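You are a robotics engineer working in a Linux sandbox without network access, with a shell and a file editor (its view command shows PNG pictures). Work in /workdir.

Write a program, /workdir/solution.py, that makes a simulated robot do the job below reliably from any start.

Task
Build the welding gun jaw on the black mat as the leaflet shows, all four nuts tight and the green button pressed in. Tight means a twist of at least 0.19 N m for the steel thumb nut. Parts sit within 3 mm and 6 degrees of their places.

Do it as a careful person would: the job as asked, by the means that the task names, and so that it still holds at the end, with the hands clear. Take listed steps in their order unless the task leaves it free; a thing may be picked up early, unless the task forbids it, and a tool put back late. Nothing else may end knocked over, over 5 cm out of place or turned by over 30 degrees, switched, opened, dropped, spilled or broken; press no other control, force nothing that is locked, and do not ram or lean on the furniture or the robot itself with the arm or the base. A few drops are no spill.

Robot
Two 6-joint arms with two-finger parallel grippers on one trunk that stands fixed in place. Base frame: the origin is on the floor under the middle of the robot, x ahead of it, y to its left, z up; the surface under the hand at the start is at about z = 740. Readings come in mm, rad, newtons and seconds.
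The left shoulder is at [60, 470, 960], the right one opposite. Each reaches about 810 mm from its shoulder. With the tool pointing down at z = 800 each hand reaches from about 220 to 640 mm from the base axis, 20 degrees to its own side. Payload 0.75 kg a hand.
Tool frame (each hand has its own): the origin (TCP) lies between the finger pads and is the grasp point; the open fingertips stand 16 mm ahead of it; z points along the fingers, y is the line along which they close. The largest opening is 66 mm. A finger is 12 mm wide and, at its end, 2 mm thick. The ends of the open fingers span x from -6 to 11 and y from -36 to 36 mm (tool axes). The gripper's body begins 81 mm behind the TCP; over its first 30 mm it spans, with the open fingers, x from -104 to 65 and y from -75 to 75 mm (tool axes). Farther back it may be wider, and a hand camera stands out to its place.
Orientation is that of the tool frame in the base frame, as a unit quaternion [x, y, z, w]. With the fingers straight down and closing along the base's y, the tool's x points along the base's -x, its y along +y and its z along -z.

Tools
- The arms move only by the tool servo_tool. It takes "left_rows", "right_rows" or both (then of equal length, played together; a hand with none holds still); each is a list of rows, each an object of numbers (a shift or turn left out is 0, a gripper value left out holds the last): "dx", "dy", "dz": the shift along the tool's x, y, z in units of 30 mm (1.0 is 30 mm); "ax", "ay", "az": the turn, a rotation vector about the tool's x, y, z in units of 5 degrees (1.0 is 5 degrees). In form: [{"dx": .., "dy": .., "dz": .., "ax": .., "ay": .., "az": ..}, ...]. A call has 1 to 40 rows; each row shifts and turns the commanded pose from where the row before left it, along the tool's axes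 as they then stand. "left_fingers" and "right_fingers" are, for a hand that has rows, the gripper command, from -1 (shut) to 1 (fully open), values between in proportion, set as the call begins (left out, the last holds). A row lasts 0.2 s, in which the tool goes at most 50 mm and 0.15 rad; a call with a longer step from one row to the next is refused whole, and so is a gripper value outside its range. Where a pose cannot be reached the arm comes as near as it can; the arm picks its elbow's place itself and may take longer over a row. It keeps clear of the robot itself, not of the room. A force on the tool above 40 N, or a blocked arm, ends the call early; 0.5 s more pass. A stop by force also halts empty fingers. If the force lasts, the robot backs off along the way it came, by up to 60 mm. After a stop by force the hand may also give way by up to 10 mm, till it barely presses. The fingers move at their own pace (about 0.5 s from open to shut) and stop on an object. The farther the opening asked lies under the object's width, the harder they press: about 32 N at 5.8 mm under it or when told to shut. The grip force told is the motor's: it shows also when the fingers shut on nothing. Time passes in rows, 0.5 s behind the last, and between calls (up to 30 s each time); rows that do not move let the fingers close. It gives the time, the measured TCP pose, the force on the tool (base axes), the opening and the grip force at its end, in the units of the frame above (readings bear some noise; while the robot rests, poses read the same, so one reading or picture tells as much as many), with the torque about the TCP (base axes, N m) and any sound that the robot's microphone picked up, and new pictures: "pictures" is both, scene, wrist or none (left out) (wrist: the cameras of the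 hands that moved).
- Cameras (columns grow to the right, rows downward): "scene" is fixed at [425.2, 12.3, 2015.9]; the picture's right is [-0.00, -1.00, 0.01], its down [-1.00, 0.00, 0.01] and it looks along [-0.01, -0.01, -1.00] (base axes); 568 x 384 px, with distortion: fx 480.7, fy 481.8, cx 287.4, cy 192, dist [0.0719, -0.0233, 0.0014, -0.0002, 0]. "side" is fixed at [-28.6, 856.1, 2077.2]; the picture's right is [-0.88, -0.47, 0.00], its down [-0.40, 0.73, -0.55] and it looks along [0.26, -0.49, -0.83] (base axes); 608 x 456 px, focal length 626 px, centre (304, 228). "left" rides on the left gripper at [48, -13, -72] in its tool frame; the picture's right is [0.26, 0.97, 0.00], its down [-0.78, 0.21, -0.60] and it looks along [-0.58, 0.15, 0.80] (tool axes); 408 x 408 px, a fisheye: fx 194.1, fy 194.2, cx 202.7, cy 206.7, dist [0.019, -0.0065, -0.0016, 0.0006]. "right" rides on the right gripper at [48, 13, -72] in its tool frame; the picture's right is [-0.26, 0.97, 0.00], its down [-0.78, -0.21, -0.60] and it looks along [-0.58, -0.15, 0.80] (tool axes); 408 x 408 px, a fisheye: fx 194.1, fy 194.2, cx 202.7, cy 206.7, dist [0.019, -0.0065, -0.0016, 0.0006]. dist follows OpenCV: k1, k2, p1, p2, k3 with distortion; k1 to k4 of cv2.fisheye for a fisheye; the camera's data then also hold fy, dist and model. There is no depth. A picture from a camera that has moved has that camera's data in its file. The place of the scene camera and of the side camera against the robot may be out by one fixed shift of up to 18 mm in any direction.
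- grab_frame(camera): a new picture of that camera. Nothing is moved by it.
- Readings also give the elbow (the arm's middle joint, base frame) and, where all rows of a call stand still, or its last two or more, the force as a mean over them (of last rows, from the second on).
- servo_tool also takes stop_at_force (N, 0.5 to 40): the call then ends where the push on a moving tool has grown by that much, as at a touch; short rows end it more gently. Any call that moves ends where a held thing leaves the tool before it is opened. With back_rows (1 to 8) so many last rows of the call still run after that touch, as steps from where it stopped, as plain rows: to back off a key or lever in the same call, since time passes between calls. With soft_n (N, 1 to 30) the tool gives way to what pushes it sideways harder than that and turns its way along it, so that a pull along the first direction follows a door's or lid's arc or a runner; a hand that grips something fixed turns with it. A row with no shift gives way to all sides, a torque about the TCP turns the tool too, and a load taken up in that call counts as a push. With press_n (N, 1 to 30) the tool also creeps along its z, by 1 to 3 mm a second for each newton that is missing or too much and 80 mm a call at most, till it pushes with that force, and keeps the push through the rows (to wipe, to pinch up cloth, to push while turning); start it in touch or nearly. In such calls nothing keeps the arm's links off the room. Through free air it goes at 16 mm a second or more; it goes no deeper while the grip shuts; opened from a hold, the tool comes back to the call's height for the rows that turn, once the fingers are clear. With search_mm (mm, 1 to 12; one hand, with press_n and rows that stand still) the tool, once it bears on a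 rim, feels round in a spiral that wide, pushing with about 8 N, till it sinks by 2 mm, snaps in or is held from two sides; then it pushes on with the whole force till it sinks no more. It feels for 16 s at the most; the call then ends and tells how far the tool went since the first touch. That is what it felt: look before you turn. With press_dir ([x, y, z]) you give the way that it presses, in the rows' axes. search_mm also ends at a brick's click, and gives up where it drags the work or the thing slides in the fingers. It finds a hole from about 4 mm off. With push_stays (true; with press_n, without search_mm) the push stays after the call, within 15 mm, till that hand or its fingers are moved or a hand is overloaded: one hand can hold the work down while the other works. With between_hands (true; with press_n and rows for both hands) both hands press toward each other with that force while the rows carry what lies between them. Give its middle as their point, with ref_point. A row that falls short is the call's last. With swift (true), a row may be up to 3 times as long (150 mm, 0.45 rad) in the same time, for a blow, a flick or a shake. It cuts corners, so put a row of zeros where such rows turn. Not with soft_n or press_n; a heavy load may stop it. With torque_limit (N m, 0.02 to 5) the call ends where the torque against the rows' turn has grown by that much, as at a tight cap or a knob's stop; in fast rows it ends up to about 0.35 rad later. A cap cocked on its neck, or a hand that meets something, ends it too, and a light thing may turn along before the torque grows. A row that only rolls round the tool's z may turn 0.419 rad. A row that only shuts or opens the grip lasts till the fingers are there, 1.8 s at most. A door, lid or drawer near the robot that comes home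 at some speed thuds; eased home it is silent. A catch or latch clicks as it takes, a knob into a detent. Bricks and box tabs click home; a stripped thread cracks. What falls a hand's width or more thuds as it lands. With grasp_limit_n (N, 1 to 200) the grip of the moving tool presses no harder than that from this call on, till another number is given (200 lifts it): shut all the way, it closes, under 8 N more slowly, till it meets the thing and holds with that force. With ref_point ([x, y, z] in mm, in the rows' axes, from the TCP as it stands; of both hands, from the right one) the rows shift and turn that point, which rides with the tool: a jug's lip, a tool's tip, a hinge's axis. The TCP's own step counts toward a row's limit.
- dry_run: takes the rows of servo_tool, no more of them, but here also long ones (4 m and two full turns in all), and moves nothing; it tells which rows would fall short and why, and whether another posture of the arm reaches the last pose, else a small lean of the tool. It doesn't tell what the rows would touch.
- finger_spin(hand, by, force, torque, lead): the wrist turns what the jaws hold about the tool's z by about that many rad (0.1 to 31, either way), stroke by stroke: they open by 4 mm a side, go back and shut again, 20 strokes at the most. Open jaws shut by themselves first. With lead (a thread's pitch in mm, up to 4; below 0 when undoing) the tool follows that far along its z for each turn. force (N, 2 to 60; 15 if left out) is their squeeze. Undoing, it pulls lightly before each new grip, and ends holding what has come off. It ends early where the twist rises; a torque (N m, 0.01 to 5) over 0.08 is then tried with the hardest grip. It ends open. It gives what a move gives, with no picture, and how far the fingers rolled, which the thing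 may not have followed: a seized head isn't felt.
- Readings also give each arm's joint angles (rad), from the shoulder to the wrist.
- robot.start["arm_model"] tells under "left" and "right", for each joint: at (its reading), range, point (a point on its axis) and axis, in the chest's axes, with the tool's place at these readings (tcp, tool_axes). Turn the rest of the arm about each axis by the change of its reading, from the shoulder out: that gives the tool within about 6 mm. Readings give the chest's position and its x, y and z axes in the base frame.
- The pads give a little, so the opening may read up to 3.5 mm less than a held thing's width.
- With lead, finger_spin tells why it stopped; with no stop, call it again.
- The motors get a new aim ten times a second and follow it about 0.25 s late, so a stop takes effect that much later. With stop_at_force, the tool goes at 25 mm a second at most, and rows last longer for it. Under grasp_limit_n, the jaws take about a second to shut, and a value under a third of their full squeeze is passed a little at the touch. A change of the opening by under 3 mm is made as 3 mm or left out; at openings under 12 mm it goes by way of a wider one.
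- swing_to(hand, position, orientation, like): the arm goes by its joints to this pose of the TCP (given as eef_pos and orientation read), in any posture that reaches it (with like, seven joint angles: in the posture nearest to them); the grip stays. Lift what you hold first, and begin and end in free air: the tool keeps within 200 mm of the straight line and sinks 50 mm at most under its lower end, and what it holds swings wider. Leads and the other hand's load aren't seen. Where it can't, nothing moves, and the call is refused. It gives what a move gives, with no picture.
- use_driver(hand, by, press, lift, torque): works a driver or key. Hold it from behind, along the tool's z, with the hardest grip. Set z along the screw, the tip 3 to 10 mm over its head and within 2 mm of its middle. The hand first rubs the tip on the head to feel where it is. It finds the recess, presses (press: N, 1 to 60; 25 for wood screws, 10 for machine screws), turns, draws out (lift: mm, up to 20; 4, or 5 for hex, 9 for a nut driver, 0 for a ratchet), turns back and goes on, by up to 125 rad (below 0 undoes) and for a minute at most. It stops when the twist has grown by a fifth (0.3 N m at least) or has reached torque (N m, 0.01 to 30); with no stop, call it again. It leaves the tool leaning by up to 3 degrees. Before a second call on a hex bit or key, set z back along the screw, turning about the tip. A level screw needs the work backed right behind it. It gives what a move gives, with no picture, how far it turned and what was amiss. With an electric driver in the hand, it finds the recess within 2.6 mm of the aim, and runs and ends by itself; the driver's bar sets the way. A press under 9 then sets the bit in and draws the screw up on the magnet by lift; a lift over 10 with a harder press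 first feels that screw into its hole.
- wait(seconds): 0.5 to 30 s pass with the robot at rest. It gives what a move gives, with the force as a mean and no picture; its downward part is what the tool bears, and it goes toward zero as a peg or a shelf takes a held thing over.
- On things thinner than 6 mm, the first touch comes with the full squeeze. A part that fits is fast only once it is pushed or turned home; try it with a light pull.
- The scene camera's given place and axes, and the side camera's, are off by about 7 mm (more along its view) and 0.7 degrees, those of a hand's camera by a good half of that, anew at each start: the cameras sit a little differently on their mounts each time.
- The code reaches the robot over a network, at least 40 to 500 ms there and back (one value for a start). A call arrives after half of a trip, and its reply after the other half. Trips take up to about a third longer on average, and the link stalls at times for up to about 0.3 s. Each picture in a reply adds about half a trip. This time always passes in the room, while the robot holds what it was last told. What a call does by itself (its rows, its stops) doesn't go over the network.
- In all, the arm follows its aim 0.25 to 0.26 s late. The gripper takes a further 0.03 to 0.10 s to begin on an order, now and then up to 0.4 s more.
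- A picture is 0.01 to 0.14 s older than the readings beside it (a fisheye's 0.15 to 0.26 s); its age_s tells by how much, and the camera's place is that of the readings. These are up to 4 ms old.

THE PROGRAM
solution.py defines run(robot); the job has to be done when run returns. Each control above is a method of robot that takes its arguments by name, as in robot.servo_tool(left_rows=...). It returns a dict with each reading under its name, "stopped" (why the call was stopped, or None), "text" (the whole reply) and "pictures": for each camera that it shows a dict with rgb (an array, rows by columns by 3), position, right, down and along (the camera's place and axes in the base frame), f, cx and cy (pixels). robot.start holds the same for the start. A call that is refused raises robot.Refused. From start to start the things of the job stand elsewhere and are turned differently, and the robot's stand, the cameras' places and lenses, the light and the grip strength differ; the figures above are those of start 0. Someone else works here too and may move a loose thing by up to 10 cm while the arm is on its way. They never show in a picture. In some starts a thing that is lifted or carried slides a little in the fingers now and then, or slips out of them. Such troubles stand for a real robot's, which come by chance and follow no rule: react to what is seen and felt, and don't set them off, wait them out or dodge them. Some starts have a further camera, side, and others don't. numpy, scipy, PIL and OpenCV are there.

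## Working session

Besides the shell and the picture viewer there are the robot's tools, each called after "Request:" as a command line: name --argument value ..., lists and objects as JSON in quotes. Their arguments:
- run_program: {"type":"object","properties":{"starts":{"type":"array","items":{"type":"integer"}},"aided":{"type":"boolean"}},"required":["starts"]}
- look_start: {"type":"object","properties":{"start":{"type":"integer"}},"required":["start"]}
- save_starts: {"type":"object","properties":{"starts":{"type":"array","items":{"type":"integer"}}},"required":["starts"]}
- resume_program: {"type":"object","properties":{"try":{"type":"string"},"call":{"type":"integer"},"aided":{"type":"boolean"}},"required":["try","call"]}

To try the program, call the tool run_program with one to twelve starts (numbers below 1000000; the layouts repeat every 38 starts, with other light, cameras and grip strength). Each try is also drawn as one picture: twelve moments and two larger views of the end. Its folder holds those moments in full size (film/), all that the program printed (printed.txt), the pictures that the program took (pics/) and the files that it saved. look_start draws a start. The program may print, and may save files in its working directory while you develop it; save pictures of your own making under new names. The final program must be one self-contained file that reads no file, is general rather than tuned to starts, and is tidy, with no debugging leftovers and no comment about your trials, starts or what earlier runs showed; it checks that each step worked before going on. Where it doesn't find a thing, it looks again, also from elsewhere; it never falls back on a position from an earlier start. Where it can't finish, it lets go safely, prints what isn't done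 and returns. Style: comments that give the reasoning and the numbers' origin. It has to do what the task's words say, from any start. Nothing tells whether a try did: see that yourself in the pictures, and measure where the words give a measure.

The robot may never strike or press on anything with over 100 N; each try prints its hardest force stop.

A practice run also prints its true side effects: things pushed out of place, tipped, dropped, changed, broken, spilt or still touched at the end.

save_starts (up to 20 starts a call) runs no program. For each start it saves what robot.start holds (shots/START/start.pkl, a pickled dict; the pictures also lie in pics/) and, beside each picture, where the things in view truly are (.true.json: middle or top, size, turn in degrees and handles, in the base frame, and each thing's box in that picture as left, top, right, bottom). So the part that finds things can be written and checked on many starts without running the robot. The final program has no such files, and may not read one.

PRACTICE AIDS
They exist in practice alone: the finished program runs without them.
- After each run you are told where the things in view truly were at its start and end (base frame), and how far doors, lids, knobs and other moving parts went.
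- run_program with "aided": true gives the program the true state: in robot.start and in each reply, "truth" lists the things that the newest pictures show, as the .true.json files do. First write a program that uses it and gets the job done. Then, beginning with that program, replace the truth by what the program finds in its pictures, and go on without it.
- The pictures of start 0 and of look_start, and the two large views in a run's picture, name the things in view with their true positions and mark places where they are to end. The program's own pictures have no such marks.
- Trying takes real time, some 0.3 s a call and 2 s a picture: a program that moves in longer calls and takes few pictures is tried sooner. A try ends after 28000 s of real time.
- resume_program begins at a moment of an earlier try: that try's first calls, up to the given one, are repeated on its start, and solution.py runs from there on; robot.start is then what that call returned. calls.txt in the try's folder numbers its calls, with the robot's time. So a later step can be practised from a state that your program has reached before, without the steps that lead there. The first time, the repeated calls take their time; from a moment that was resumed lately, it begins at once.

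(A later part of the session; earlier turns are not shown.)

```bash
cd /workdir; sed -n 1,59p src/c_parts.py; sed -n 124,140p src/c_parts.py; cat src/d_belief.py src/f_eyes.py
```

```text
# ----------------------------------------------------------------------------------------------
# The parts, as measured in hand-camera pictures. Rounded edges make small parts look about 0.4 mm
# thinner than they are; the sizes here are the ones that a picture shows. A part's frame has its
# origin under its main hole; when built in, x points to the robot's right, y away from it, z up.
# ----------------------------------------------------------------------------------------------
STUDS = dict(A=(0.0, 0.0), B=(95.0, 0.0), P=(120.0, 50.0), C=(-5.0, 100.0))
LEVER_HOLE, BUTTON_HOLE = (120.0, 100.0), (50.0, 95.0)
LONG, SHORT = 62.0, 57.0  # the tops of studs A and B, which take a washer under the nut, and of P and C
PLATE = [(-25, -16.6), (130, -16.6), (147.8, 1.2), (147.8, 66.6), (95.3, 119), (-10, 119), (-25, 104)]
TRAY_PEGS = [(-85 + 50 * k, 12) for k in range(3)] + [(-86, -38.5)] + [(-80 + 53 * k, -90) for k in range(4)]
TRAY_STANDS = [(-75, 75, 25), (0, 75, 25), (75, 75, 15), (75, 20, 15)]  # bars: middle and half length


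class Kind:
    """A sort of thing. rests: the rotations in which it lies still on a level top.

    Turned parts have a profile of (z0, z1, diameter) steps; any turn about their z is as good as another.
    """

    def __init__(self, name, pieces, count=1, profile=None, grips=(), two_faced=False, rests=(np.eye(3),), mass=0.0):
        self.name, self.count, self.profile, self.grips, self.two_faced, self.mass = name, count, profile, grips, two_faced, mass
        self.shape = Shape(*pieces)
        self.rests = list(rests)
        self.height = self.shape.cloud[:, 2].max()
        self.centre = grips[0][0][:3, 3] if grips else self.shape.middle  # of its mass

    def resting(self, R, x, y, level):
        """The pose with rotation R whose middle is over (x, y) and whose lowest point is on level."""
        middle = R @ self.shape.middle
        return pose((x - middle[0], y - middle[1], level - (self.shape.cloud @ R[2]).min()), R)


def turned(name, count, profile, bore, paint):
    """A turned part. It rests on an end, on its side unless it is flat, or leaning on the rims of its two steps."""
    (_, step, narrow), (_, height, wide) = profile[0], profile[-1]
    leans = [0] + [np.pi / 2] * (height > 10) + [np.pi, np.arctan2(step, (wide - narrow) / 2)] * (wide > narrow)
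    pieces = [post(0, 0, z0, z1, d, paint, (True, d == wide)) for z0, z1, d in profile]
    pieces += [hole(0, 0, 0, height, bore)] if bore else []
    return Kind(name, pieces, count, profile, two_faced=wide == narrow, rests=[rot(Y * lean) for lean in leans])


def copper(path, tip):
    """A bent copper tube at half the block's height, and the brass tip at its end."""
    path = [np.array([x, y, 9.0]) for x, y in path + [tip]]
    return tube(path[:-1], 7.8, "copper") + tube(path[-2:], 7.3, "brass")


def sheet_on_stand(width, height, lean):
    """A sheet that leans back from its lower edge; only its own four edges count as lines."""
    depth = height * np.sin(lean)
    wedge = prism(rectangle(-width / 2, width / 2, 0, depth + 30, 0),
                  rectangle(-width / 2, width / 2, depth, depth + 2, height * np.cos(lean)), "paper", 12)
    wedge.creases = wedge.creases[wedge.creases[:, :3] @ wedge.planes[0, :3] > -0.1]
    return wedge


def pinch(point, width, cost=0.0, yaw=0, roll=0):
    brass=((0, -0.42, 0), (0.18, -0.85, -0.9), (0.1, 0.17, 0.3)),
    brown=((0.15, 0.13, -0.38), (0.2, 0.03, -1.1), (0.07, 0.08, 0.2)),
    copper=((0.29, -0.16, -0.1), (0.37, -0.24, -0.7), (0.09, 0.11, 0.3)),
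    green=((-0.97, -0.29, -0.5), (-0.66, -0.46, -1.3), (0.25, 0.18, 0.3)),
    grey=((-0.22, 0.32, 0.08), (-0.12, 0.23, -0.9), (0.04, 0.06, 0.15)),
    steel=((-0.21, 0.3, 0.42), (-0.03, 0.08, -0.55), (0.06, 0.09, 0.25)),
    white=((-0.2, 0.28, 0.4), (-0.1, 0.19, -0.35), (0.05, 0.07, 0.2)),
    paper=((-0.12, 0.17, 0.1), (-0.3, 0.35, -0.7), (0.08, 0.09, 0.25)))


# ----------------------------------------------------------------------------------------------
# What is known: one Kalman filter over the arms' errors, the cameras' mounts and all things' poses
# ----------------------------------------------------------------------------------------------
def spread(mm, degrees):
    """Covariance of a pose from standard deviations (one number or three each)."""
    return np.diag(np.r_[np.broadcast_to(mm, 3), np.broadcast_to(degrees, 3) * DEG] ** 2)


def carry(lever):
    """Takes a small shift and turn at one point of a body to the point lever away."""
    M = np.eye(6)
    M[:3, 3:] = -cross_matrix(lever)
    return M


def both(R):
    return np.kron(np.eye(2), R)


class Frame:
    """An uncertain pose, given in a parent frame or in the base frame."""

    def __init__(self, belief, T, covariance, parent=None):
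        self.belief, self.local, self.parent = belief, T, parent
        belief.add(self, covariance)

    @property
    def T(self):
        return self.local if self.parent is None else self.parent.T @ self.local

    def absorb(self, step):
        self.local = nudged(self.local, step)

    def slopes(self):
        """Shift and turn of this frame in the base frame for a step in the filter's state."""
        if self.parent is None:
            J = np.zeros((6, len(self.belief.P)))
            J[:, self.slot] = np.eye(6)
            return J
        outer = self.parent.T
        J = carry(outer[:3, :3] @ self.local[:3, 3]) @ self.parent.slopes()
        J[:, self.slot] += both(outer[:3, :3])
        return J

    def slopes_against(self, other):
        return self.slopes() - carry(self.T[:3, 3] - other.T[:3, 3]) @ other.slopes()

    def hang_on(self, parent):
        """From now on this frame moves with parent (None: it stays where it is)."""
        T = self.T
        J = self.slopes() if parent is None else both(parent.T[:3, :3].T) @ self.slopes_against(parent)
        self.belief.replace(self, J)
        self.local, self.parent = T if parent is None else inverse(parent.T) @ T, parent

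    def loosen(self, covariance):
        self.belief.P[self.slot, self.slot] += covariance

    def reset(self, T, covariance, parent=None):
        self.belief.replace(self, np.zeros((6, len(self.belief.P))))
        self.local, self.parent = T, parent
        self.loosen(covariance)


class Thing(Frame):
    def __init__(self, belief, kind, T, covariance, parent=None):
        super().__init__(belief, T, covariance, parent)
        self.kind, self.shape = kind, kind.shape
        self.sure = True  # its pose is good enough to steady a picture by
        self.doubtful = False  # it may be a chance likeness
        self.built = False
        self.missed = 0  # how often the fingers have shut on nothing where it seemed to be
        self.legs = 0  # how often it has been put down on the bench

    @property
    def middle(self):
        return apply(self.T, self.shape.middle)

    @property
    def cloud(self):
        return apply(self.T, self.shape.cloud)

    def wobble(self, mm, degrees):
        """A covariance for this thing; a turned part's spin about its own axis never shows, so it gets none."""
        keep = np.eye(6)
        if self.kind.profile:
            keep[3:, 3:] -= np.outer(self.local[:3, 2], self.local[:3, 2])
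        return keep @ spread(mm, degrees) @ keep


class Belief:
    def __init__(self):
        self.P = np.zeros((0, 0))
        self.members = []
        self.random = np.random.default_rng(0)

    def add(self, member, covariance):
        n = len(self.P)
        member.slot, member.prior = slice(n, n + len(covariance)), covariance
        self.P = np.pad(self.P, (0, len(covariance)))
        self.P[member.slot, member.slot] = covariance
        self.members.append(member)

    def remove(self, member):
        self.members.remove(member)
        keep = np.delete(np.arange(len(self.P)), member.slot)
        self.P, n = self.P[np.ix_(keep, keep)], 0
        for other in self.members:
            size = other.slot.stop - other.slot.start
            other.slot, n = slice(n, n + size), n + size

    def replace(self, member, J):
        """The member's error becomes J times the present state's."""
        rows = J @ self.P
        rows[:, member.slot] = rows @ J.T
        self.P[member.slot], self.P[:, member.slot] = rows, rows.T

    def absorb(self, step):
        for member in self.members:
            member.absorb(step[member.slot])

    def observe(self, J, miss, sigma):
        """A direct measurement: J times the state's error equals miss, give or take sigma."""
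        PJ = self.P @ J.T
        gain = np.linalg.solve(J @ PJ + np.diag(np.broadcast_to(sigma, len(J)) ** 2), PJ.T).T
        self.P -= gain @ PJ.T
        self.absorb(gain @ miss)

    def snapshot(self, frame):
        """A new frame that keeps frame's present pose, and still gains from all that is learned later."""
        copy = Frame(self, np.eye(4), np.zeros((6, 6)), frame)
        copy.hang_on(None)
        return copy


class Match:
    """Fits the lines of some things to the edges in some pictures; keep() then teaches the filter.

    sightings: (view, thing, lines) triples. The unknowns are the shift and turn of each thing
    against each view, with the covariance that the filter gives them.
    """
    FLOOR = spread(0.12, 0.12)  # what lens and model errors leave open, however many edges agree

    def __init__(self, belief, sightings):
        self.belief, self.sightings = belief, sightings
        self.A = np.vstack([thing.slopes_against(view.frame) for view, thing, _ in sightings])
        self.C = self.A @ belief.P @ self.A.T
        self.steps = np.zeros(len(self.A))
        self.lay()

    def lay(self):
        """Projects the lines as the present steps have them."""
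        self.laid = []
        for (view, thing, lines), step in zip(self.sightings, self.steps.reshape(-1, 6)):
            R, origin = rot(step[3:]), thing.T[:3, 3]
            arms = (lines["points"] - origin) @ R.T
            at, normals, g = view.across(origin + step[:3] + arms, lines["tangents"] @ R.T)
            # Points closer than 3 px see the same pixels; inner edges are fainter than outlines.
            weights = np.minimum(1, norm(g)) * np.where(lines["outline"], 1, 0.7)
            self.laid.append((view, at, normals, np.c_[g, np.cross(arms, g)], weights))

    def search(self, width=1.0):
        """Random search through all that the covariance allows, narrowing round the best draws."""
        values, vectors = np.linalg.eigh(self.C * width ** 2)
        L = vectors * np.sqrt(np.maximum(values, 0))
        G = np.vstack([J @ L[6 * k:6 * k + 6] for k, (*_, J, _) in enumerate(self.laid)])
        _, sizes, basis = np.linalg.svd(G / np.sqrt(len(G)), full_matrices=False)
        basis = basis[sizes > 0.25][:12]
        if not len(basis) or norm(sizes) < 0.7:
            return
        G, reach = G @ basis.T, int(np.clip(3 * norm(sizes) + 3, 6, 36))
        pick = self.belief.random.permutation(len(G))[:500]
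        offsets, clarity, weights = (np.concatenate(c)[pick] for c in zip(*(
            (*view.edges_near(at, normals, reach, 7), w) for view, at, normals, _, w in self.laid)))
        G, grid = G[pick].astype(np.float32), np.arange(-2 * reach, 2 * reach + 1, dtype=np.float32) / 2
        elite = np.zeros((1, len(basis)))
        blurs = np.geomspace(np.clip(norm(sizes) / 3, 1, 3), 0.8, 5)
        for blur, count, jitter in zip(blurs, (2500, 900, 700, 500, 400), (1, 0.3, 0.15, 0.08, 0.04)):
            merit = (clarity[..., None] * np.exp(-0.5 * ((offsets[..., None] - grid) / blur) ** 2)).max(1)
            merit = (merit - merit.mean(1, keepdims=True)) * weights[:, None]
            draws = elite[np.arange(count) % len(elite)] + self.belief.random.normal(size=(count, len(basis))) * np.minimum(
                1, jitter * sizes[0] / sizes[:len(basis)]) ** 0.5 * jitter ** 0.5
            draws[:len(elite)] = elite
            cells = np.clip(np.rint(2 * draws.astype(np.float32) @ G.T).astype(np.int32) + 2 * reach, 0, 4 * reach)
            scores = merit[np.arange(len(G)), cells].sum(1) - 0.6 * (draws ** 2).sum(1)
            elite = draws[np.argsort(-scores)[:int(4 + 16 * jitter)]]
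        self.steps = L @ basis.T @ elite[0]
        self.lay()

    def refine(self, blurs=(1.6, 1.2, 0.8, 0.6)):
        """Gauss-Newton steps on the nearest clear edges, those far off counting less and less."""
        size = len(self.C)
        for blur in blurs:
            self.H, self.b, self.support = np.zeros((size, size)), np.zeros(size), []
            for k, (view, at, normals, J, weights) in enumerate(self.laid):
                offsets, clarity = view.edges_near(at, normals, 4, 3)
                best = (clarity * np.exp(-0.125 * (offsets / blur) ** 2)).argmax(1)[:, None]
                miss, clarity = (np.take_along_axis(a, best, 1)[:, 0] for a in (offsets, clarity))
                w = weights * clarity / (1 + (miss / blur) ** 2) ** 2 / 0.6 ** 2
                cell = slice(6 * k, 6 * k + 6)
                H, b = J.T @ (J * w[:, None]), J.T @ (w * (miss + J @ self.steps[cell]))
                soften = np.linalg.inv(np.eye(6) + H @ self.FLOOR)
                self.H[cell, cell], self.b[cell] = soften @ H, soften @ b
                self.support.append((weights @ (clarity * (abs(miss) < 1.2)), weights.sum()))
            self.pull = np.linalg.solve(np.eye(size) + self.H @ self.C, self.b)
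            self.steps = self.C @ self.pull
            self.lay()
        return self

    def share(self, *things):
        """The share of the lines (of some things, or of all) that have a clear edge on them."""
        found, total = np.sum([s for s, (_, t, _) in zip(self.support, self.sightings) if t in things or not things], 0)
        return found / (total + 1e-9)

    def surprise(self):
        """How many standard deviations the fit lies from what was believed."""
        return np.sqrt(max(self.pull @ self.steps, 0))

    def keep(self):
        PA = self.belief.P @ self.A.T
        P = self.belief.P - PA @ np.linalg.solve(np.eye(len(self.C)) + self.H @ self.C, self.H) @ PA.T
        self.belief.P = (P + P.T) / 2
        self.belief.absorb(PA @ self.pull)
        for view, thing, _ in self.sightings:
            view.used.add(thing)


# ----------------------------------------------------------------------------------------------
# Following known things in the hand cameras' pictures
# ----------------------------------------------------------------------------------------------
RESTING = spread((0, 0, 0.3), (0.15, 0.15, 0))  # what is open about the height and lean of a thing on a level top
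FINGER_KINDS = {side: Kind("finger", shape.pieces) for side, shape in FINGERS.items()}


class Scene(Belief):
    def __init__(self):
        super().__init__()
        self.things, self.views = [], []

    def put(self, kind, T, covariance, parent=None):
        self.things.append(Thing(self, kind, T, covariance, parent))
        return self.things[-1]

    def forget(self, thing):
        self.things.remove(thing)
        self.remove(thing)

    def all(self, *kinds):
        return [thing for thing in self.things if thing.kind in kinds]

    def one(self, kind):
        return next(iter(self.all(kind)), None)

    def take(self, arm, picture):
        """Makes a view of a picture from this arm's camera at its present pose."""
        view = View(picture)
        view.arm, view.q, view.width, view.frame = arm, arm.q, arm.width, self.snapshot(arm.camera)
        self.screen(view)
        self.views.append(view)
        return view

    def screen(self, view):
        back = inverse(view.arm.camera.local)
        view.screens = [(shape, back @ T, 0.8) for shape, T in view.arm.pieces(view.width)[:3]]

    def drop_views(self):
        """Pictures hold only until something is moved."""
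        while self.views:
            self.remove(self.views.pop().frame)

    def sightings(self, view, things, farthest=430, least=6):
        """(view, thing, lines) for those of things that show enough in a view."""
        things = [t for t in things if norm(t.middle - view.eye) < farthest + t.shape.radius]
        tables = [view.lines_of(t.shape, t.T) for t in things]
        tables = [some(lines, norm(lines["points"] - view.eye) < farthest) for lines in tables]
        if not tables:
            return []
        others = [(t.shape, t.T) for t in self.things if t.kind is not MAT]
        seen = view.sees(np.vstack([lines["points"] for lines in tables]), others)
        parts = np.split(seen, np.cumsum([len(lines["points"]) for lines in tables])[:-1])
        return [(view, t, some(lines, ok)) for t, lines, ok in zip(things, tables, parts) if ok.sum() >= least]

    def fit(self, views, things, width=1.0, **limits):
        """The best match of things to views, or None if none of them shows."""
        sightings = [s for view in views for s in self.sightings(view, [t for t in things if t not in view.used], **limits)]
        if not sightings:
            return None
        match = Match(self, sightings)
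        match.search(width)
        return match.refine()

    def calibrate(self, views):
        """Finds a camera's true place on its hand from the fingers' outlines in its pictures."""
        arm = views[0].arm
        for attempt in range(3):
            fingers, sightings = [], []
            for view in views:
                view.screens = []
                pair = [Thing(self, FINGER_KINDS[s], inverse(arm.camera.local) @ pose((0, s * view.width / 2, 0)), np.zeros((6, 6)), view.frame)
                        for s in (1, -1)]
                for finger in pair:
                    # The finger is exactly known on the tool, so against the camera it has the mount's error.
                    against = arm.tool.slopes_against(arm.camera)
                    lever = arm.tool.T[:3, :3] @ (arm.camera.local @ finger.local)[:3, 3]
                    self.replace(finger, both(arm.camera.T[:3, :3].T) @ carry(lever) @ against)
                    lines = view.lines_of(finger.shape, finger.T)
                    axes = (view.T @ inverse(arm.camera.local))[:3, :3]
                    outward, height = lines["outward"] @ axes, apply(inverse(finger.T), lines["points"])[:, 2]
                    # Only the blade's and the knuckle's outlines stand against the bench.
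                    clear = lines["outline"] & ((lines["piece"] == 0) & (height > -30) | (lines["piece"] == 1) & (outward[:, [0, 2]] > 0).all(1))
                    clear[clear] = view.sees(lines["points"][clear], [(f.shape, f.T) for f in pair])
                    sightings.append((view, finger, some(lines, clear)))
                fingers += pair
            match = Match(self, sightings)
            match.search(1.0 + 0.2 * attempt)
            good = match.refine((2.5, 2, 1.5, 1, 0.8, 0.6)).share() > 0.62
            if good:
                match.keep()
                arm.camera.prior = self.P[arm.camera.slot, arm.camera.slot].copy()
            for finger in fingers:
                self.remove(finger)
            for view in views:
                self.screen(view)
                view.used -= set(fingers)
            if good:
                return match.share()
        return 0

    def steady(self, view, leave_out=()):
        """Corrects a view's pose (and with it the arm's) by the things that are known for sure."""
        things = [t for t in self.things if t.sure and t not in leave_out]
        for width in (1.0, 1.6):
            match = self.fit([view], things, width)
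            if match is None:
                return False
            # A thing that has been moved, or is mostly hidden by something unknown, has to stay out of it.
            agreeing = [s for s in match.sightings if match.share(s[1]) > 0.35]
            if match.share() > 0.4 and agreeing:
                if len(agreeing) < len(match.sightings):
                    steps = [step for step, s in zip(match.steps.reshape(-1, 6), match.sightings) if match.share(s[1]) > 0.35]
                    match = Match(self, agreeing)
                    match.steps = np.concatenate(steps)
                    match.lay()
                    match.refine((0.8, 0.6))
                match.keep()
                return match
        return False
```

```bash
cd /workdir; sed -n 1,300p src/g_finder.py
```

```text
# ----------------------------------------------------------------------------------------------
# Finding things whose places are not known
# ----------------------------------------------------------------------------------------------
def wood_colour(views):
    """The bench is most of what a hand's camera sees below it, and the only large thing of its hue."""
    colours = np.vstack([log_colours(view.rgb[20:200:4, 60:350:4]).reshape(-1, 3) for view in views])
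    return np.median(colours[(abs(colours[:, :2] - (0.26, -0.37)) < (0.18, 0.23)).all(1) & (colours[:, 2] > 4.2)], 0)


def tints(rgb, wood):
    """Colours as PAINTS has them; taking off the wood's removes the camera's cast and exposure."""
    return log_colours(rgb) - wood.astype(np.float32)


def likeness(tint, paint, shade=1.0):
    """0 to 1: how well colours suit a paint, from full light to this much of the way to shade."""
    lit, shaded, scatter = np.array(PAINTS[paint], np.float32)
    off, way = (tint - lit) / scatter, (shaded - lit) / scatter * np.float32(shade)
    off -= np.clip(off @ way / (way @ way), 0, 1)[..., None] * way
    return 1 / (1 + (np.einsum("...i,...i", off, off) / 6) ** 2)


class Sheet:
    """A picture as it falls on the bench's plane, where every solid's image is convex."""
    CELL, HALF = 2.0, 165

    def __init__(self, view):
        self.view, self.eye = view, view.eye.copy()
        steps = np.arange(-self.HALF, self.HALF) * self.CELL
        points = np.stack(np.broadcast_arrays(self.eye[0] + steps[:, None], self.eye[1] + steps, TABLE), -1)
        pixels = view.pixels(points).astype(np.float32)
        self.rgb = cv2.remap(cv2.GaussianBlur(view.rgb, (3, 3), 0.6), pixels, None, cv2.INTER_LINEAR)
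        free = view.sees(points[::3, ::3].reshape(-1, 3)).reshape(len(steps) // 3, -1).astype(np.uint8)
        free = cv2.erode(cv2.resize(free, self.rgb.shape[:2], interpolation=cv2.INTER_NEAREST), np.ones((13, 13)))
        # Slanting views are coarse and see less behind things.
        self.weight = (free * np.clip(1.15 - (np.hypot(steps[:, None], steps) / steps[-1]) ** 2 * 1.15, 0, 1)).astype(np.float32)
        self.odd = None

    def channel(self, name):
        if name == "edges":
            return edge_field(self.rgb.astype(np.float32) @ View.MIX.T, lambda slope: self.view.clarity(0.7 * slope))
        return self.odd if name == "odd" else likeness(tints(self.rgb, self.view.arm.wood), name)

    def cells(self, points, parts=1):
        """Where points show, as (column, row), in these parts of a cell."""
        stretch = (self.eye[2] - TABLE) / np.maximum(self.eye[2] - points[:, 2:], 20)
        return np.rint(parts * ((points[:, 1::-1] - self.eye[1::-1]) * stretch / self.CELL + self.HALF)).astype(np.int32)

    def mark_odd(self, things, bench):
        """Marks the colours and edges that the known things don't account for."""
        size, near = self.weight.shape, np.ones((3, 3))
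        faces, labels, lines = [None, ("wood", 1.0)], np.zeros(size, np.uint8), np.zeros((*size, 3), np.float32)
        cv2.fillConvexPoly(labels, self.cells(bench), 1)
        rim = cv2.polylines(np.zeros(size, np.uint8), [self.cells(bench)], True, 1, 7)
        things = [t for t in things if norm((t.middle - self.eye)[:2]) < self.HALF * self.CELL + t.shape.radius]
        pieces = [(apply(t.T, np.vstack([p.skin[:, :3], p.creases[:, :3]])), p, t.kind) for t in things for p in t.shape.pieces]
        blind = np.zeros(size, np.uint8)
        for points, piece, kind in sorted(pieces, key=lambda entry: entry[0][:, 2].max() + (entry[1].paint == "hole")):
            outline = cv2.convexHull(self.cells(points))
            if piece.paint == "hole":
                cv2.fillConvexPoly(labels, cv2.convexHull(self.cells(points[points[:, 2] > points[:, 2].max() - 1.5])), 0)
            elif len(piece.limbs) or kind in (LEAFLET, CYLINDER):  # round metal has highlights and mirror images all over
                cv2.fillConvexPoly(labels if kind is TRAY else blind, outline, int(kind is not TRAY))
            else:
                top = cv2.convexHull(self.cells(points[points[:, 2] > points[:, 2].max() - 1.5]))
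                for polygon, face in ((outline, (piece.paint, 1.3)), (top, (piece.paint, 0.45))):
                    faces += [face] * (face not in faces)
                    cv2.fillConvexPoly(labels, polygon, faces.index(face))
        for thing in things:
            known = self.view.lines_of(thing.shape, thing.T)
            ends = [self.cells(known["points"] + 4 * way * known["tangents"]) for way in (-1, 1)]
            across = unit(np.diff([self.cells(known["points"] + way * known["tangents"], 100) for way in (-1, 1)], axis=0)[0][:, ::-1] * (1, -1))
            for a, b, direction in zip(*ends, doubled(across)):
                cv2.line(lines, tuple(map(int, a)), tuple(map(int, b)), (*map(float, direction), 1), 3)
        tint, field = tints(self.rgb, self.view.arm.wood), self.channel("edges")
        explained = cv2.dilate((labels == 0).astype(np.float32), near)
        for label, face in enumerate(faces[1:], 1):
            explained = np.maximum(explained, likeness(tint, *face) * cv2.dilate((labels == label).astype(np.uint8), near))
        # An edge is accounted for by a known line that runs nearby in the same direction.
        edges = np.maximum(norm(field) - 1.3 * np.maximum((field * lines[..., :2]).sum(-1), 0), 0)
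        self.blind = cv2.dilate(blind, near)
        odd = np.maximum((1 - explained) * (1 - 0.5 * lines[..., 2]), cv2.dilate(edges, np.ones((2, 2))))
        self.odd = (odd * (1 - 0.7 * rim) * (1 - self.blind)).astype(np.float32)


class Relief:
    """What several pictures show at each place of the bench and each height above it."""
    CORNER, SIZE = np.array([150.0, -660]), (345, 700)  # all that the hands can reach

    def __init__(self, views):
        self.sheets = [Sheet(view) for view in views]
        self.layers = {}

    def gather(self, images, level):
        total = np.zeros(self.SIZE + images[0].shape[2:], np.float32)
        for sheet, image in zip(self.sheets, images):
            shrink = 1 - level / (sheet.eye[2] - TABLE)
            row, column = (sheet.eye[:2] - self.CORNER) / Sheet.CELL - Sheet.HALF * shrink
            total += cv2.warpAffine(image, np.array([[shrink, 0, column], [0, shrink, row]]), self.SIZE[::-1])
        return total

    def layer(self, name, level, doubt=0.1):
        """A channel's mean over the pictures that see a place, with a prior of this weight for 'nothing there'."""
        if (name, level) not in self.layers:
            if name == "seen":
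                self.layers[name, level] = self.gather([sheet.weight for sheet in self.sheets], level)
            else:
                images = [(sheet.channel(name).T * sheet.weight.T).T for sheet in self.sheets]
                self.layers[name, level] = (self.gather(images, level).T / (self.layer("seen", level).T + doubt)).T
        return self.layers[name, level]

    def places(self, cells):
        return self.CORNER + np.asarray(cells) * Sheet.CELL

    def cells(self, points):
        return np.rint((points[:, 1::-1] - self.CORNER[::-1]) / Sheet.CELL).astype(np.int32)

    def bench(self):
        """The corners of the bench top as far as it shows."""
        wood = cv2.morphologyEx((self.layer("wood", 0) > 0.45).astype(np.uint8), cv2.MORPH_OPEN, np.ones((7, 7)))
        corners = self.places(cv2.convexHull(np.argwhere(wood).astype(np.int32))[:, 0])
        return np.c_[corners, np.full(len(corners), TABLE)]

    def draw(self, layer, anchors, paint, known, random, count=30000):
        """Poses (x, y, yaw) that lay one of anchors on a place of their paint that no known thing takes."""
        free = np.zeros(self.SIZE, np.uint8)
        cv2.fillConvexPoly(free, self.cells(self.bench()), 1)
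        for thing in known:
            for piece in thing.shape.pieces[:1] if thing.kind in (TRAY, LEAFLET) else thing.shape.pieces:
                if thing.kind in (TRAY, LEAFLET) or piece.paint == paint != "black":
                    cv2.fillConvexPoly(free, cv2.convexHull(self.cells(apply(thing.T, piece.skin[:, :3]))), 0)
        cells = np.argwhere(free & (cv2.blur(layer, (3, 3)) > 0.45))
        if not len(cells):
            return np.zeros((0, 3))
        yaws = random.uniform(-np.pi, np.pi, count)
        arms = np.exp(1j * yaws) * (random.choice(anchors, count)[:, :2] @ (1, 1j))
        return np.c_[self.places(random.choice(cells, count)) - np.c_[arms.real, arms.imag], yaws]

    def search(self, kind, R, level, random, known, beside=None):
        """Likely poses (score, T) of a large thing that rests with rotation R on this level, off the known things."""
        T = shifted(pose(R=R), -Z * ((kind.shape.cloud @ R[2]).min() - level))
        skin, paints = apply(T, kind.shape.skin[:, :3]), kind.shape.paint
        eye = apply(inverse(T), Z * 1e4)
        up = (kind.shape.skin[:, 3:] @ R[2] > 0.45) & (skin[:, 2] < level + 43) & ~kind.shape.hides(kind.shape.skin[:, :3], eye)
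        lines = kind.shape.lines(eye)
        lines = some(lines, lines["facing"] & ~kind.shape.hides(lines["points"], eye) & (abs(lines["tangents"] @ R[2]) < 0.5))
        points, across = apply(T, lines["points"]), unit(np.cross(lines["tangents"] @ R.T, Z))
        lines = some(dict(points=points, across=across, outward=unit(lines["outward"] @ R.T * (1, 1, 0))), points[:, 2] < level + 43)
        # Probes: (layer, points, directions of edges or None, weight). The layers are made at one height each.
        height = lambda points: int(4 * round(np.median(points[:, 2]) / 4))
        pick = random.permutation(len(lines["points"]))[:70]
        probes = [("edges", lines["points"][pick], lines["across"][pick], 1.2)]
        for paint in set(paints[up]):
            probes.append((paint, random.permutation(skin[up & (paints == paint)])[:30], None, (paints[up] == paint).mean() ** 0.5))
        main, anchors = max(probes[1:], key=lambda probe: probe[3])[:2]
        ring = lines["points"][pick] + 7 * lines["outward"][pick]
        ring = ring[~kind.shape.hides(apply(inverse(T), ring * (1, 1, 0)), eye, 3)]
        probes.append((beside, ring, None, 0.7) if beside else (main, ring, None, -0.7))
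        layers = [self.layer(name, height(points)) for name, points, _, _ in probes]

        def score(poses, blur):
            total, (c, s) = 0, np.array([np.cos(poses[:, 2:]), np.sin(poses[:, 2:])], np.float32)
            for layer, (_, points, across, weight) in zip(layers, probes):
                x, y = points[:, :2].T.astype(np.float32) / Sheet.CELL
                origin = ((poses[:, :2] - self.CORNER) / Sheet.CELL).astype(np.float32)
                values = cv2.remap(cv2.GaussianBlur(layer, (0, 0), blur), origin[:, 1:] + s * x + c * y, origin[:, :1] + c * x - s * y, cv2.INTER_LINEAR)
                if across is not None:  # the sheets' columns run along y, their rows along x
                    values = blur * (values * doubled(np.stack([s * across[:, 0] + c * across[:, 1], c * across[:, 0] - s * across[:, 1]], -1))).sum(-1)
                total = total + weight * values.mean(1)
            return total / sum(max(probe[3], 0) for probe in probes)

        poses = self.draw(self.layer(main, height(anchors)), anchors, main, known, random)
        if not len(poses):
            return []
        for blur, keep, jitter in ((2.5, 400, 7), (2, 300, 4), (1.5, 200, 2.5), (1, 100, 1.2), (1, 60, 0)):
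            scores = score(poses, blur)
            order = np.argsort(-scores)
            # One survivor for each neighbourhood of poses, so that the second best place stays in the race.
            _, first = np.unique(np.floor(poses[order] / (12, 12, 0.25)), axis=0, return_index=True)
            best = order[np.sort(first)[:keep]]
            noise = random.normal(size=(25, len(best), 3)) * jitter * (1, 1, 1.5 / kind.shape.radius)
            noise[0] = 0
            found, poses = poses[best], (poses[best] + noise).reshape(-1, 3)
        distinct = []
        for merit, (x, y, yaw) in zip(scores[best], found):
            U = flat_pose(x, y, TABLE, yaw) @ T
            if all(norm(gap(U, other) * [1, 1, 1, 50, 50, 50]) > 20 for _, other in distinct):
                distinct.append((merit, U))
        return distinct[:6]


class Glance:
    """The part of a picture round one place, for trying out what small thing might be there."""
    HALF = 52

    def __init__(self, sheet, place):
        view = self.view = sheet.view
        self.scale = min(1.0, 1.1 * norm(place - view.eye) / view.focal[0])  # close pictures are scaled down to about 1 px a mm
        self.centre = view.pixels(place)
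        steps = np.arange(-self.HALF, self.HALF + 1) / self.scale
        pixels = (self.centre + np.stack(np.meshgrid(steps, steps), -1)).astype(np.float32)
        rgb = cv2.remap(view.rgb, pixels, None, cv2.INTER_LINEAR)
        self.tint = tints(rgb, view.arm.wood)
        self.edges = cv2.GaussianBlur(edge_field(rgb.astype(np.float32) @ View.MIX.T, view.clarity), (3, 3), 0.5)
        cells = ((view.on_level(pixels, TABLE) - sheet.eye)[..., 1::-1] / Sheet.CELL + Sheet.HALF).astype(np.float32)
        self.odd = cv2.remap(cv2.dilate(sheet.odd, np.ones((2, 2))), cells, None, cv2.INTER_LINEAR)
        self.free = cv2.remap(sheet.weight, cells, None, cv2.INTER_NEAREST) > 0
        self.edges *= (self.free * (0.35 + 0.65 * cv2.dilate(self.odd, np.ones((5, 5)))))[..., None]
        self.paints = {}

    def spot(self, points):
        return (self.view.pixels(points) - self.centre) * self.scale + self.HALF

    def paint(self, name):
        if name not in self.paints:
            # Bare metal mirrors its surroundings, so a wall that doesn't stand out says little against it.
            doubt = 0.15 if name == "steel" else 0.4
            fits = likeness(self.tint, name)
            self.paints[name] = ((fits * self.odd * (1 + doubt) - doubt - 0.5 * (1 - fits) * self.odd) * self.free).astype(np.float32)
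        return self.paints[name]

    def merits(self, kind, T, shifts, others=()):
        """The evidence, in px of clear edge, for a thing of this kind at T shifted by each of shifts."""
        shape, view, eye = kind.shape, self.view, apply(inverse(T), self.view.eye)
        lines = view.lines_of(shape, T)
        skin, slant = apply(T, shape.skin[:, :3]), (shape.skin[:, 3:] * unit(eye - shape.skin[:, :3])).sum(1)
        points = np.vstack([lines["points"], skin])
        shown = np.r_[np.ones(len(lines["points"]), bool), slant > 0.25] & ~shape.hides(apply(inverse(T), points), eye)
        if others:
            shown[shown] = view.sees(points[shown], others)
        lines, facing = some(lines, shown[:len(lines["points"])]), shown[len(lines["points"]):]
        per_mm = self.scale * view.focal[0] / norm(eye - shape.middle)
        _, normals, _ = view.across(lines["points"], lines["tangents"])
        lengths = 2.5 * per_mm * norm(np.cross(lines["tangents"], unit(lines["points"] - view.eye)))
        middle = apply(T, shape.middle)
        moves = (self.spot(middle + shifts) - self.spot(middle))[:, None]
        total = (((View.sample(self.edges, self.spot(lines["points"]) + moves) * doubled(normals)).sum(-1) - 0.14) * lengths).sum(1)
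        if facing.any():
            area = cv2.contourArea(cv2.convexHull(self.spot(skin).astype(np.float32))) * facing.sum() / (slant > 0.25).sum()
            total += 0.13 * area * View.sample(self.paint(shape.paint[0]), self.spot(skin[facing]) + moves) @ (slant[facing] / slant[facing].sum())
        return total


class Finder(Scene):
    LOOSE = spread((3, 3, 2.5), (2.5, 2.5, 2))

    def __init__(self):
        super().__init__()
        self.bench = None  # the corners of the bench top
        self.unknown = []  # places where something shows that is none of the known things
        self.vacant = []  # places where a close look has found no part
        self.phantoms = []  # (kind, place) of likenesses on which the fingers have shut without meeting anything
        self.ghosts = []  # what is yet to be built, and the way there

    def settle(self, views):
        """Steadies the views that show known things, the most telling ones first."""
        sure = [thing for thing in self.things if thing.sure]
        amount = lambda view: sum(len(lines["points"]) for *_, lines in self.sightings(view, [t for t in sure if t not in view.used], 330))
        for count, view in sorted(((amount(view), view) for view in views), key=lambda pair: -pair[0]):
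            if count > 30:
                self.steady(view)

    def start_over(self):
        """Fits all pictures anew to all that has been found, since early fits to few lines can have gone astray."""
        self.P[:] = 0
        for member in self.members:
            self.P[member.slot, member.slot] = member.prior
        for arm in {view.arm for view in self.views}:
            present = arm.q
            arm.tool.errors.values[:] = 0
            arm.tool.absorb(-arm.tool.rest)
            for view in self.views:
                if view.arm is arm:
                    arm.tool.moved_to(view.q)
                    view.frame.reset(np.eye(4), np.zeros((6, 6)), arm.camera)
                    view.frame.hang_on(None)
                    view.used = set()
            arm.tool.moved_to(present)
        self.settle(self.views)

    def facing(self, thing, views, most=6):
        """The views that show most of a thing."""
        seen = [(sum(1 / norm(lines["points"] - view.eye) ** 2), view) for v in views for view, _, lines in self.sightings(v, [thing])]
        return [view for _, view in sorted(seen, key=lambda pair: -pair[0])[:most]]

    def find_base(self, views):
        """The first things to be found, in pictures whose poses are still several degrees off."""
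        rough, tried = RESTING + spread((10, 10, 0.5), (0, 0, 3)), []
        for _, T in Relief(views).search(BASE, np.eye(3), 2, self.random, [], "black")[:4]:
            plate = self.put(BASE, T, rough)
            shares = [(self.fit([view], [plate]).share(), view) for view in self.facing(plate, views, 4)]
            self.forget(plate)
            if shares:
                tried.append((np.mean([share for share, _ in shares]), T, max(shares, key=lambda pair: pair[0])[1]))
        share, T, view = max(tried, key=lambda entry: entry[0], default=(0, None, None))
        if share > 0.55:
            plate = self.put(BASE, T, rough)
            plate.prior = RESTING + spread((3.5, 3.5, 0.5), (0, 0, 2))
```

```bash
cd /workdir; sed -n 301,560p src/g_finder.py
```

```text
            self.steady(view)
            self.settle(self.facing(plate, [other for other in views if other.arm is view.arm], 4))
        return share > 0.55

    def overlap(self, kind, T, leave_out=()):
        """The share of a thing that would lie inside known things."""
        skin = kind.shape.skin[::1 + len(kind.shape.skin) // 300]
        points = apply(T, skin[:, :3] - 1.5 * skin[:, 3:])
        inside = np.zeros(len(points), bool)
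        for thing in self.things:
            if thing not in leave_out and norm(thing.middle - apply(T, kind.shape.middle)) < thing.shape.radius + kind.shape.radius:
                inside |= thing.shape.sunk(apply(inverse(thing.T), points), 1)
        return inside.mean()

    def find_leaflet(self, relief):
        """The leaflet stands about a hand's width behind the mat, where the wood ends along a line of its width."""
        seen = relief.layer("seen", 0)
        wood = 2 * relief.layer("wood", 0) - seen / (seen + 0.1)  # 1 on wood, -1 off it, 0 where no picture shows
        probes = np.add.outer(np.arange(-245, 246, 10), 1j * np.array([-12, -4, 4, 12])).ravel()
        signs = np.where((abs(probes.real) < 210) & (probes.imag > 0), -1, 1)
        behind = apply(self.one(BASE).T, (105, 225, 0))[:2]
        best = np.r_[behind, heading(self.one(BASE).T)][None]
        for width in (1, 0.2, 0.05):
            poses = best[np.arange(9000) % len(best)] + self.random.uniform(-width, width, (9000, 3)) * (70, 190, 0.4)
            cells = ((poses[:, :2] - relief.CORNER) @ (1, 1j) + np.exp(1j * poses[:, 2]) * probes[:, None]).T / Sheet.CELL
            scores = cv2.remap(wood, cells.imag.astype(np.float32), cells.real.astype(np.float32), cv2.INTER_LINEAR) @ signs
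            best = poses[np.argsort(0.03 * norm(poses[:, :2] - behind) - scores)[:10]]
        self.put(LEAFLET, flat_pose(*best[0, :2], TABLE, best[0, 2]), RESTING).sure = False

    def find_large(self, kind, relief, views):
        """Looks for one more thing of a large kind."""
        guesses = [(merit, T) for R in kind.rests for level in ((0, 12) if kind is STRIP else (0,))
                   for merit, T in relief.search(kind, R, level, self.random, self.things, "wood" if kind is MAT else None)]
        if kind is RACK:  # its strips hide most of it, but tell where it may be
            guesses += [(0.5, flat_pose(*apply(strip.T, (0, y, 0))[:2], TABLE, heading(strip.T)))
                        for strip in self.all(STRIP) for y in (-29, 29) if strip.middle[2] > TABLE + 12]
        vacant = lambda T: kind is MAT or self.overlap(kind, T) < 0.12 and all(
            norm((twin.middle - apply(T, kind.shape.middle))[:2]) > 20 for twin in self.all(kind))
        guesses = sorted((guess for guess in guesses if vacant(guess[1])), key=lambda guess: -guess[0])
        level = RESTING + spread((3.5, 3.5, 0), (0, 0, 2))
        tried = []
        for merit, T in guesses[:6]:
            if merit > max(0.05, 0.7 * guesses[0][0]):
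                # First as lying level; only if that fits badly as leaning on something.
                for handicap, covariance in ((0, level), (0.06, self.LOOSE), (0.08, 9 * self.LOOSE))[:3 if kind in MOVABLE else 1]:
                    thing = self.put(kind, T, about_middle(kind, T, covariance))
                    match = self.fit(self.facing(thing, views, 4), [thing])
                    self.forget(thing)
                    found = nudged(T, match.steps.reshape(-1, 6).mean(0)) if match and handicap else T
                    if match and vacant(found):
                        tried.append((match.share() + 0.6 * merit - handicap, match.share(), found, self.LOOSE if handicap else level))
                    if not match or match.share() > 0.75:
                        break
        _, share, T, covariance = max(tried, key=lambda entry: entry[0], default=(0, 0, None, None))
        if share < (0.3 if kind is RACK else 0.5):  # the rack is only kept clear of
            return None
        thing = self.put(kind, T, about_middle(kind, T, covariance))
        match = self.fit(self.facing(thing, views, 6), [thing])
        match.keep()
        thing.sure = kind is not RACK
        return thing

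    def find_furniture(self):
        """Finds the large things in the first round of pictures, each find steadying the pictures for the next."""
        if not self.find_base(self.views):
            return False
        for kinds in ((MAT,), (TRAY, STRAIGHT, HOOKED), (TOP, STRIP, STRIP, CYLINDER), (TRAY, STRAIGHT, HOOKED, TOP, STRIP, CYLINDER, RACK)):
            if RACK in kinds:
                self.start_over()
            else:
                self.settle([view for view in self.views if TOP in kinds or view.arm.side == "left"])
            steadied = {view.arm for view in self.views if view.used}
            views = [view for view in self.views if view.arm in steadied]
            relief = Relief(views)
            for kind in kinds:
                if self.lacking([kind]):
                    self.find_large(kind, relief, views)
        if self.lacking([MAT]):  # it lies under the plate, also where it doesn't show well
            self.put(MAT, self.one(BASE).T @ pose((124.5, 49.5, -2.2)), RESTING).sure = False
        self.find_leaflet(relief)
        self.bench = relief.bench()
        return True

    def supports(self, place, radius=9):
        """The heights above the bench of what a small thing at this place could stand on, or in."""
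        around = np.vstack([place * (1, 1, 0), place * (1, 1, 0) + radius * circle(Z, 6)])
        heights = np.arange(62, -1, -0.5)
        column = (around[:, None] + (TABLE + heights[:, None]) * Z).reshape(-1, 3)
        solid = np.zeros(len(column), bool)
        levels = set()
        for thing in self.things:
            if thing.kind not in (LEAFLET, *SMALL) and norm((thing.middle - place)[:2]) < thing.shape.radius + radius:
                solid |= thing.shape.depth(apply(inverse(thing.T), column)) < 0
                for x, y, z0, z1, _ in thing.shape.bores:
                    if norm((apply(thing.T, (x, y, z1)) - place)[:2]) < radius:
                        levels |= {thing.T[2, 3] - TABLE + z for z in (z0, z0 + 5)}
        solid[len(heights) - 1::len(heights)] = True
        levels |= set(heights[solid.reshape(len(around), -1).argmax(1)])
        levels = sorted(levels)
        return [level for k, level in enumerate(levels) if k == 0 or level - levels[k - 1] > 1.4]

    def oddities(self, relief, things):
        """Places (x, y, z) where all pictures show something that is not known, the clearest first."""
        for sheet in relief.sheets:
            sheet.mark_odd(things, self.bench)
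        levels, layers = (8, 16, 26, 36, 46, 56), []
        ground = Ground([thing for thing in things if thing.kind not in (*SMALL, LEAFLET)])
        places = relief.places(np.argwhere(np.ones(relief.SIZE)))
        floor = ground.under(places, 12).reshape(relief.SIZE) - TABLE
        for level in levels:
            seen = relief.gather([sheet.weight * (1 - sheet.blind) for sheet in relief.sheets], level)
            odd = relief.gather([sheet.weight * (1 - sheet.blind) * cv2.GaussianBlur(sheet.odd, (0, 0), 2) for sheet in relief.sheets], level)
            layers.append(odd / (seen + 0.35) * (level < floor + 20) * (floor < 70))  # nothing floats; the platform is higher
        best, level = np.max(layers, 0), np.argmax(layers, 0)
        inner = cv2.fillConvexPoly(np.zeros(relief.SIZE, np.uint8), relief.cells(self.bench), 1)
        best *= cv2.erode(inner, np.ones((5, 5)))
        cells = np.argwhere((best >= cv2.dilate(best, np.ones((13, 13)))) & (best > 0.22))
        cells = cells[np.argsort(-best[tuple(cells.T)])[:40]]
        return [(best[tuple(cell)], np.r_[relief.places(cell), TABLE + levels[level[tuple(cell)]]]) for cell in cells]

    def guesses(self, glances, place, kinds, leaning):
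        """(merit, kind, T) for each way in which a thing of these kinds could be at a place, best first.

        Those of the kinds in leaning may also lean on an edge or in a hole.
        """
        levels, edge_near, found = self.supports(place), len(self.supports(place) + self.supports(place, 20)) > 2, []
        for kind in kinds:
            steps = np.arange(-6, 7) * 1.5 if kind is not WHITE_WASHER else np.arange(-14, 15) * 2.0
            grid = np.array(list(itertools.product(steps, steps, np.array(levels) - levels[0])))
            if sum(np.maximum(glance.paint(kind.shape.paint[0])[36:-36, 36:-36], 0).sum() for glance in glances) < 6 * len(glances):
                continue
            leans = (32, 60, 120, 148)[:4 - 2 * kind.two_faced] if kind in leaning and edge_near else ()
            for R in kind.rests + [rot(Y * lean * DEG) for lean in leans]:
                yaws = [0] if abs(R[2, 2]) > 0.99 else np.arange(0, 180 if kind.two_faced else 360, 30) * DEG
                best = []
                for yaw in yaws:
                    T = kind.resting(rot(Z * yaw) @ R, *place[:2], TABLE + levels[0])
                    merits = sum(glance.merits(kind, T, grid) for glance in glances)
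                    best.append((merits.max(), kind, shifted(T, grid[merits.argmax()])))
                found.append(max(best, key=lambda guess: guess[0]))
        return sorted(found, key=lambda guess: -guess[0])

    def identify(self, sheets, place, kinds, leaning=(NUT,)):
        """What is at a place: (merit per picture, share of its lines seen, kind, T) for the likeliest answers."""
        others = [(t.shape, t.T) for t in self.things if t.kind is not MAT]
        top = max((TABLE + level + 4 for level in self.supports(place) if level < 30), default=0)
        around = np.r_[place[:2], max(place[2], top)] + 8 * np.vstack([circle(Z, 4), Z])
        sheets = [(sheet.view.sees(around, others).mean() ** 2 / norm(place - sheet.eye), sheet) for sheet in sheets]
        sheets = [sheet for worth, sheet in sorted(sheets, key=lambda pair: -pair[0])[:4] if worth > 1 / 450]
        if not sheets:
            return []
        glances, answers = [Glance(sheet, place) for sheet in sheets], []
        guesses = [guess for guess in self.guesses(glances, place, kinds, leaning) if self.overlap(*guess[1:]) < 0.35]
        guesses = [guess for k, guess in enumerate(guesses) if sum(other[1] is guess[1] for other in guesses[:k]) < 4]
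        for merit, kind, T in guesses[:6]:
            if merit > 0.5 * max(guesses[0][0], 0):
                upright = abs(T[2, 2]) > 0.99
                thing = self.put(kind, T, about_middle(kind, T, spread((1.2, 1.2, 1.5), (2, 2, 0) if upright else 9)))
                match = self.fit([sheet.view for sheet in sheets], [thing], least=3)
                self.forget(thing)
                if match:
                    T = nudged(T, match.steps.reshape(-1, 6).mean(0))
                    merit = sum(glance.merits(kind, T, np.zeros((1, 3)), others)[0] for glance in glances)
                    answers.append((merit / len(glances), match.share(), kind, T))
        return sorted(answers, key=lambda answer: -answer[0])

    def confirm(self, thing):
        """Decides afresh, from the present close pictures, whether a small part is at its place and how it lies.

        If another kind of part is there instead, that one is added.
        """
        others = [other for other in self.things if other is not thing]
        sheets = [Sheet(view) for view in self.views]
        for sheet in sheets:
            sheet.mark_odd(others, self.bench)
        self.things.remove(thing)
        answers = self.identify(sheets, thing.middle, SMALL, SMALL)
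        # From this near, a true part shows about 0.8 of its lines, and a chance likeness under 0.5.
        # A hole in bare metal looks like a pin's head, and one part too many has to be very plain.
        least = lambda kind: 40 if not self.lacking([kind]) else 25 if kind in (PIN, NUT) else 12
        expected = lambda merit, kind: kind is thing.kind and not thing.doubtful and merit > 25
        answers = sorted(((merit * share, kind, T) for merit, share, kind, T in answers if merit > least(kind) and self.has_room(kind, T)
                          and share > (0.4 if expected(merit, kind) else 0.5 if merit > 45 else 0.6)), key=lambda answer: -answer[0])
        self.things.append(thing)
        if not answers:
            return False
        _, kind, T = next((answer for answer in answers if answer[1] is thing.kind and answer[0] > 0.65 * answers[0][0]), answers[0])
        found = thing if kind is thing.kind else self.put(kind, T, RESTING)
        # The bench's height is known better than a picture tells that of a part on it.
        above = apply(T, kind.shape.cloud)[:, 2].min() - TABLE
        on_bench = abs(above) < 2.5 and self.supports(apply(T, kind.shape.middle)) == [0]
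        T = shifted(T, -above * on_bench * Z)
        found.reset(T, about_middle(kind, T, spread((1, 1, 0.3 if on_bench else 1), (1, 1, 0) if abs(T[2, 2]) > 0.99 else 4)))
        if found is not thing:
            self.things.remove(thing)
        if match := self.fit(self.views, [found], least=3):
            match.keep()
        if found is not thing:
            self.things.append(thing)
        found.doubtful = False
        return found is thing

    def turn_about(self, thing):
        """Settles on which side and which way round a thing with a square body lies; only its ends tell."""
        def share(T):
            thing.local = T
            match = self.fit(self.views, [thing], least=3)
            return match.share() if match else 0

        centre = pose(thing.kind.centre)
        thing.local = max([thing.local @ centre @ pose(R=R @ rot(Z * turn)) @ inverse(centre) for R in thing.kind.rests for turn in (0, np.pi)], key=share)

    def has_room(self, kind, T):
        """Whether a small part could be at T among the known things."""
        middle, top = apply(T, kind.shape.middle), apply(T, kind.shape.cloud)[:, 2].max()
        mouths = [apply(thing.T, (x, y, z1)) for thing in self.all(*LARGE, TRAY) for x, y, _, z1, _ in thing.shape.bores]
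        if any(norm((mouth - middle)[:2]) < 5 and top < mouth[2] + 2.5 for mouth in mouths):  # that is the dark hole itself
            return False
        if any(other is kind and norm(place - middle) < 8 for other, place in self.phantoms):
            return False
        return self.overlap(kind, T) < 0.3 and all(norm(thing.middle - middle) > 11 for thing in self.all(*SMALL) if not thing.built)

    def lacking(self, kinds):
        return [kind for kind in kinds for _ in range(kind.count - len(self.all(kind)))]

    def find_small(self, relief):
        """Adds the small parts that are lacking and show in a relief."""
        odd = self.oddities(relief, self.things)
        lacking = set(self.lacking(SMALL))
        tries = [(place, lacking) for _, place in odd]
        # Washers hardly stand out of the tray, but its stands are made for them.
        tries += [(apply(tray.T, (x, y, 29)), lacking & {WHITE_WASHER, BROWN_WASHER}) for tray in self.all(TRAY) for x, y, _ in TRAY_STANDS]
        answers = [(*answer, k) for k, (place, kinds) in enumerate(tries) for answer in self.identify(relief.sheets, place, kinds)]
        explained = set()
        for merit, share, kind, T, k in sorted(answers, key=lambda answer: -answer[0]):
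            doubtful = merit < 25 or share < 0.65
            ruled_out = doubtful and any(norm(place - apply(T, kind.shape.middle)) < 14 for place in self.vacant)
            if merit > 4 and share > 0.3 and self.lacking([kind]) and k not in explained and not ruled_out and self.has_room(kind, T):
                thing = self.put(kind, T, about_middle(kind, T, spread(1, (1.5, 1.5, 0) if abs(T[2, 2]) > 0.99 else 5)))
                thing.sure, thing.doubtful = False, doubtful
                explained.add(k)
        self.unknown = self.unexplained([place for _, place in odd] + self.unknown)

    def unexplained(self, places):
        """Those of places that no small part, close look or earlier one of them accounts for."""
        accounted = [(thing.middle, thing.shape.radius + 4) for thing in self.all(*SMALL) if not thing.doubtful] + [(place, 14) for place in self.vacant]
        left = []
        for place in places:
            if all(norm((place - other)[:2]) > radius for other, radius in accounted):
                left.append(place)
                accounted.append((place, 14))
        return left


def about_middle(kind, T, covariance):
    """The covariance of a pose whose turns are about the thing's middle, not its origin."""
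    M = carry(-T[:3, :3] @ kind.shape.middle)
    return M @ covariance @ M.T
```

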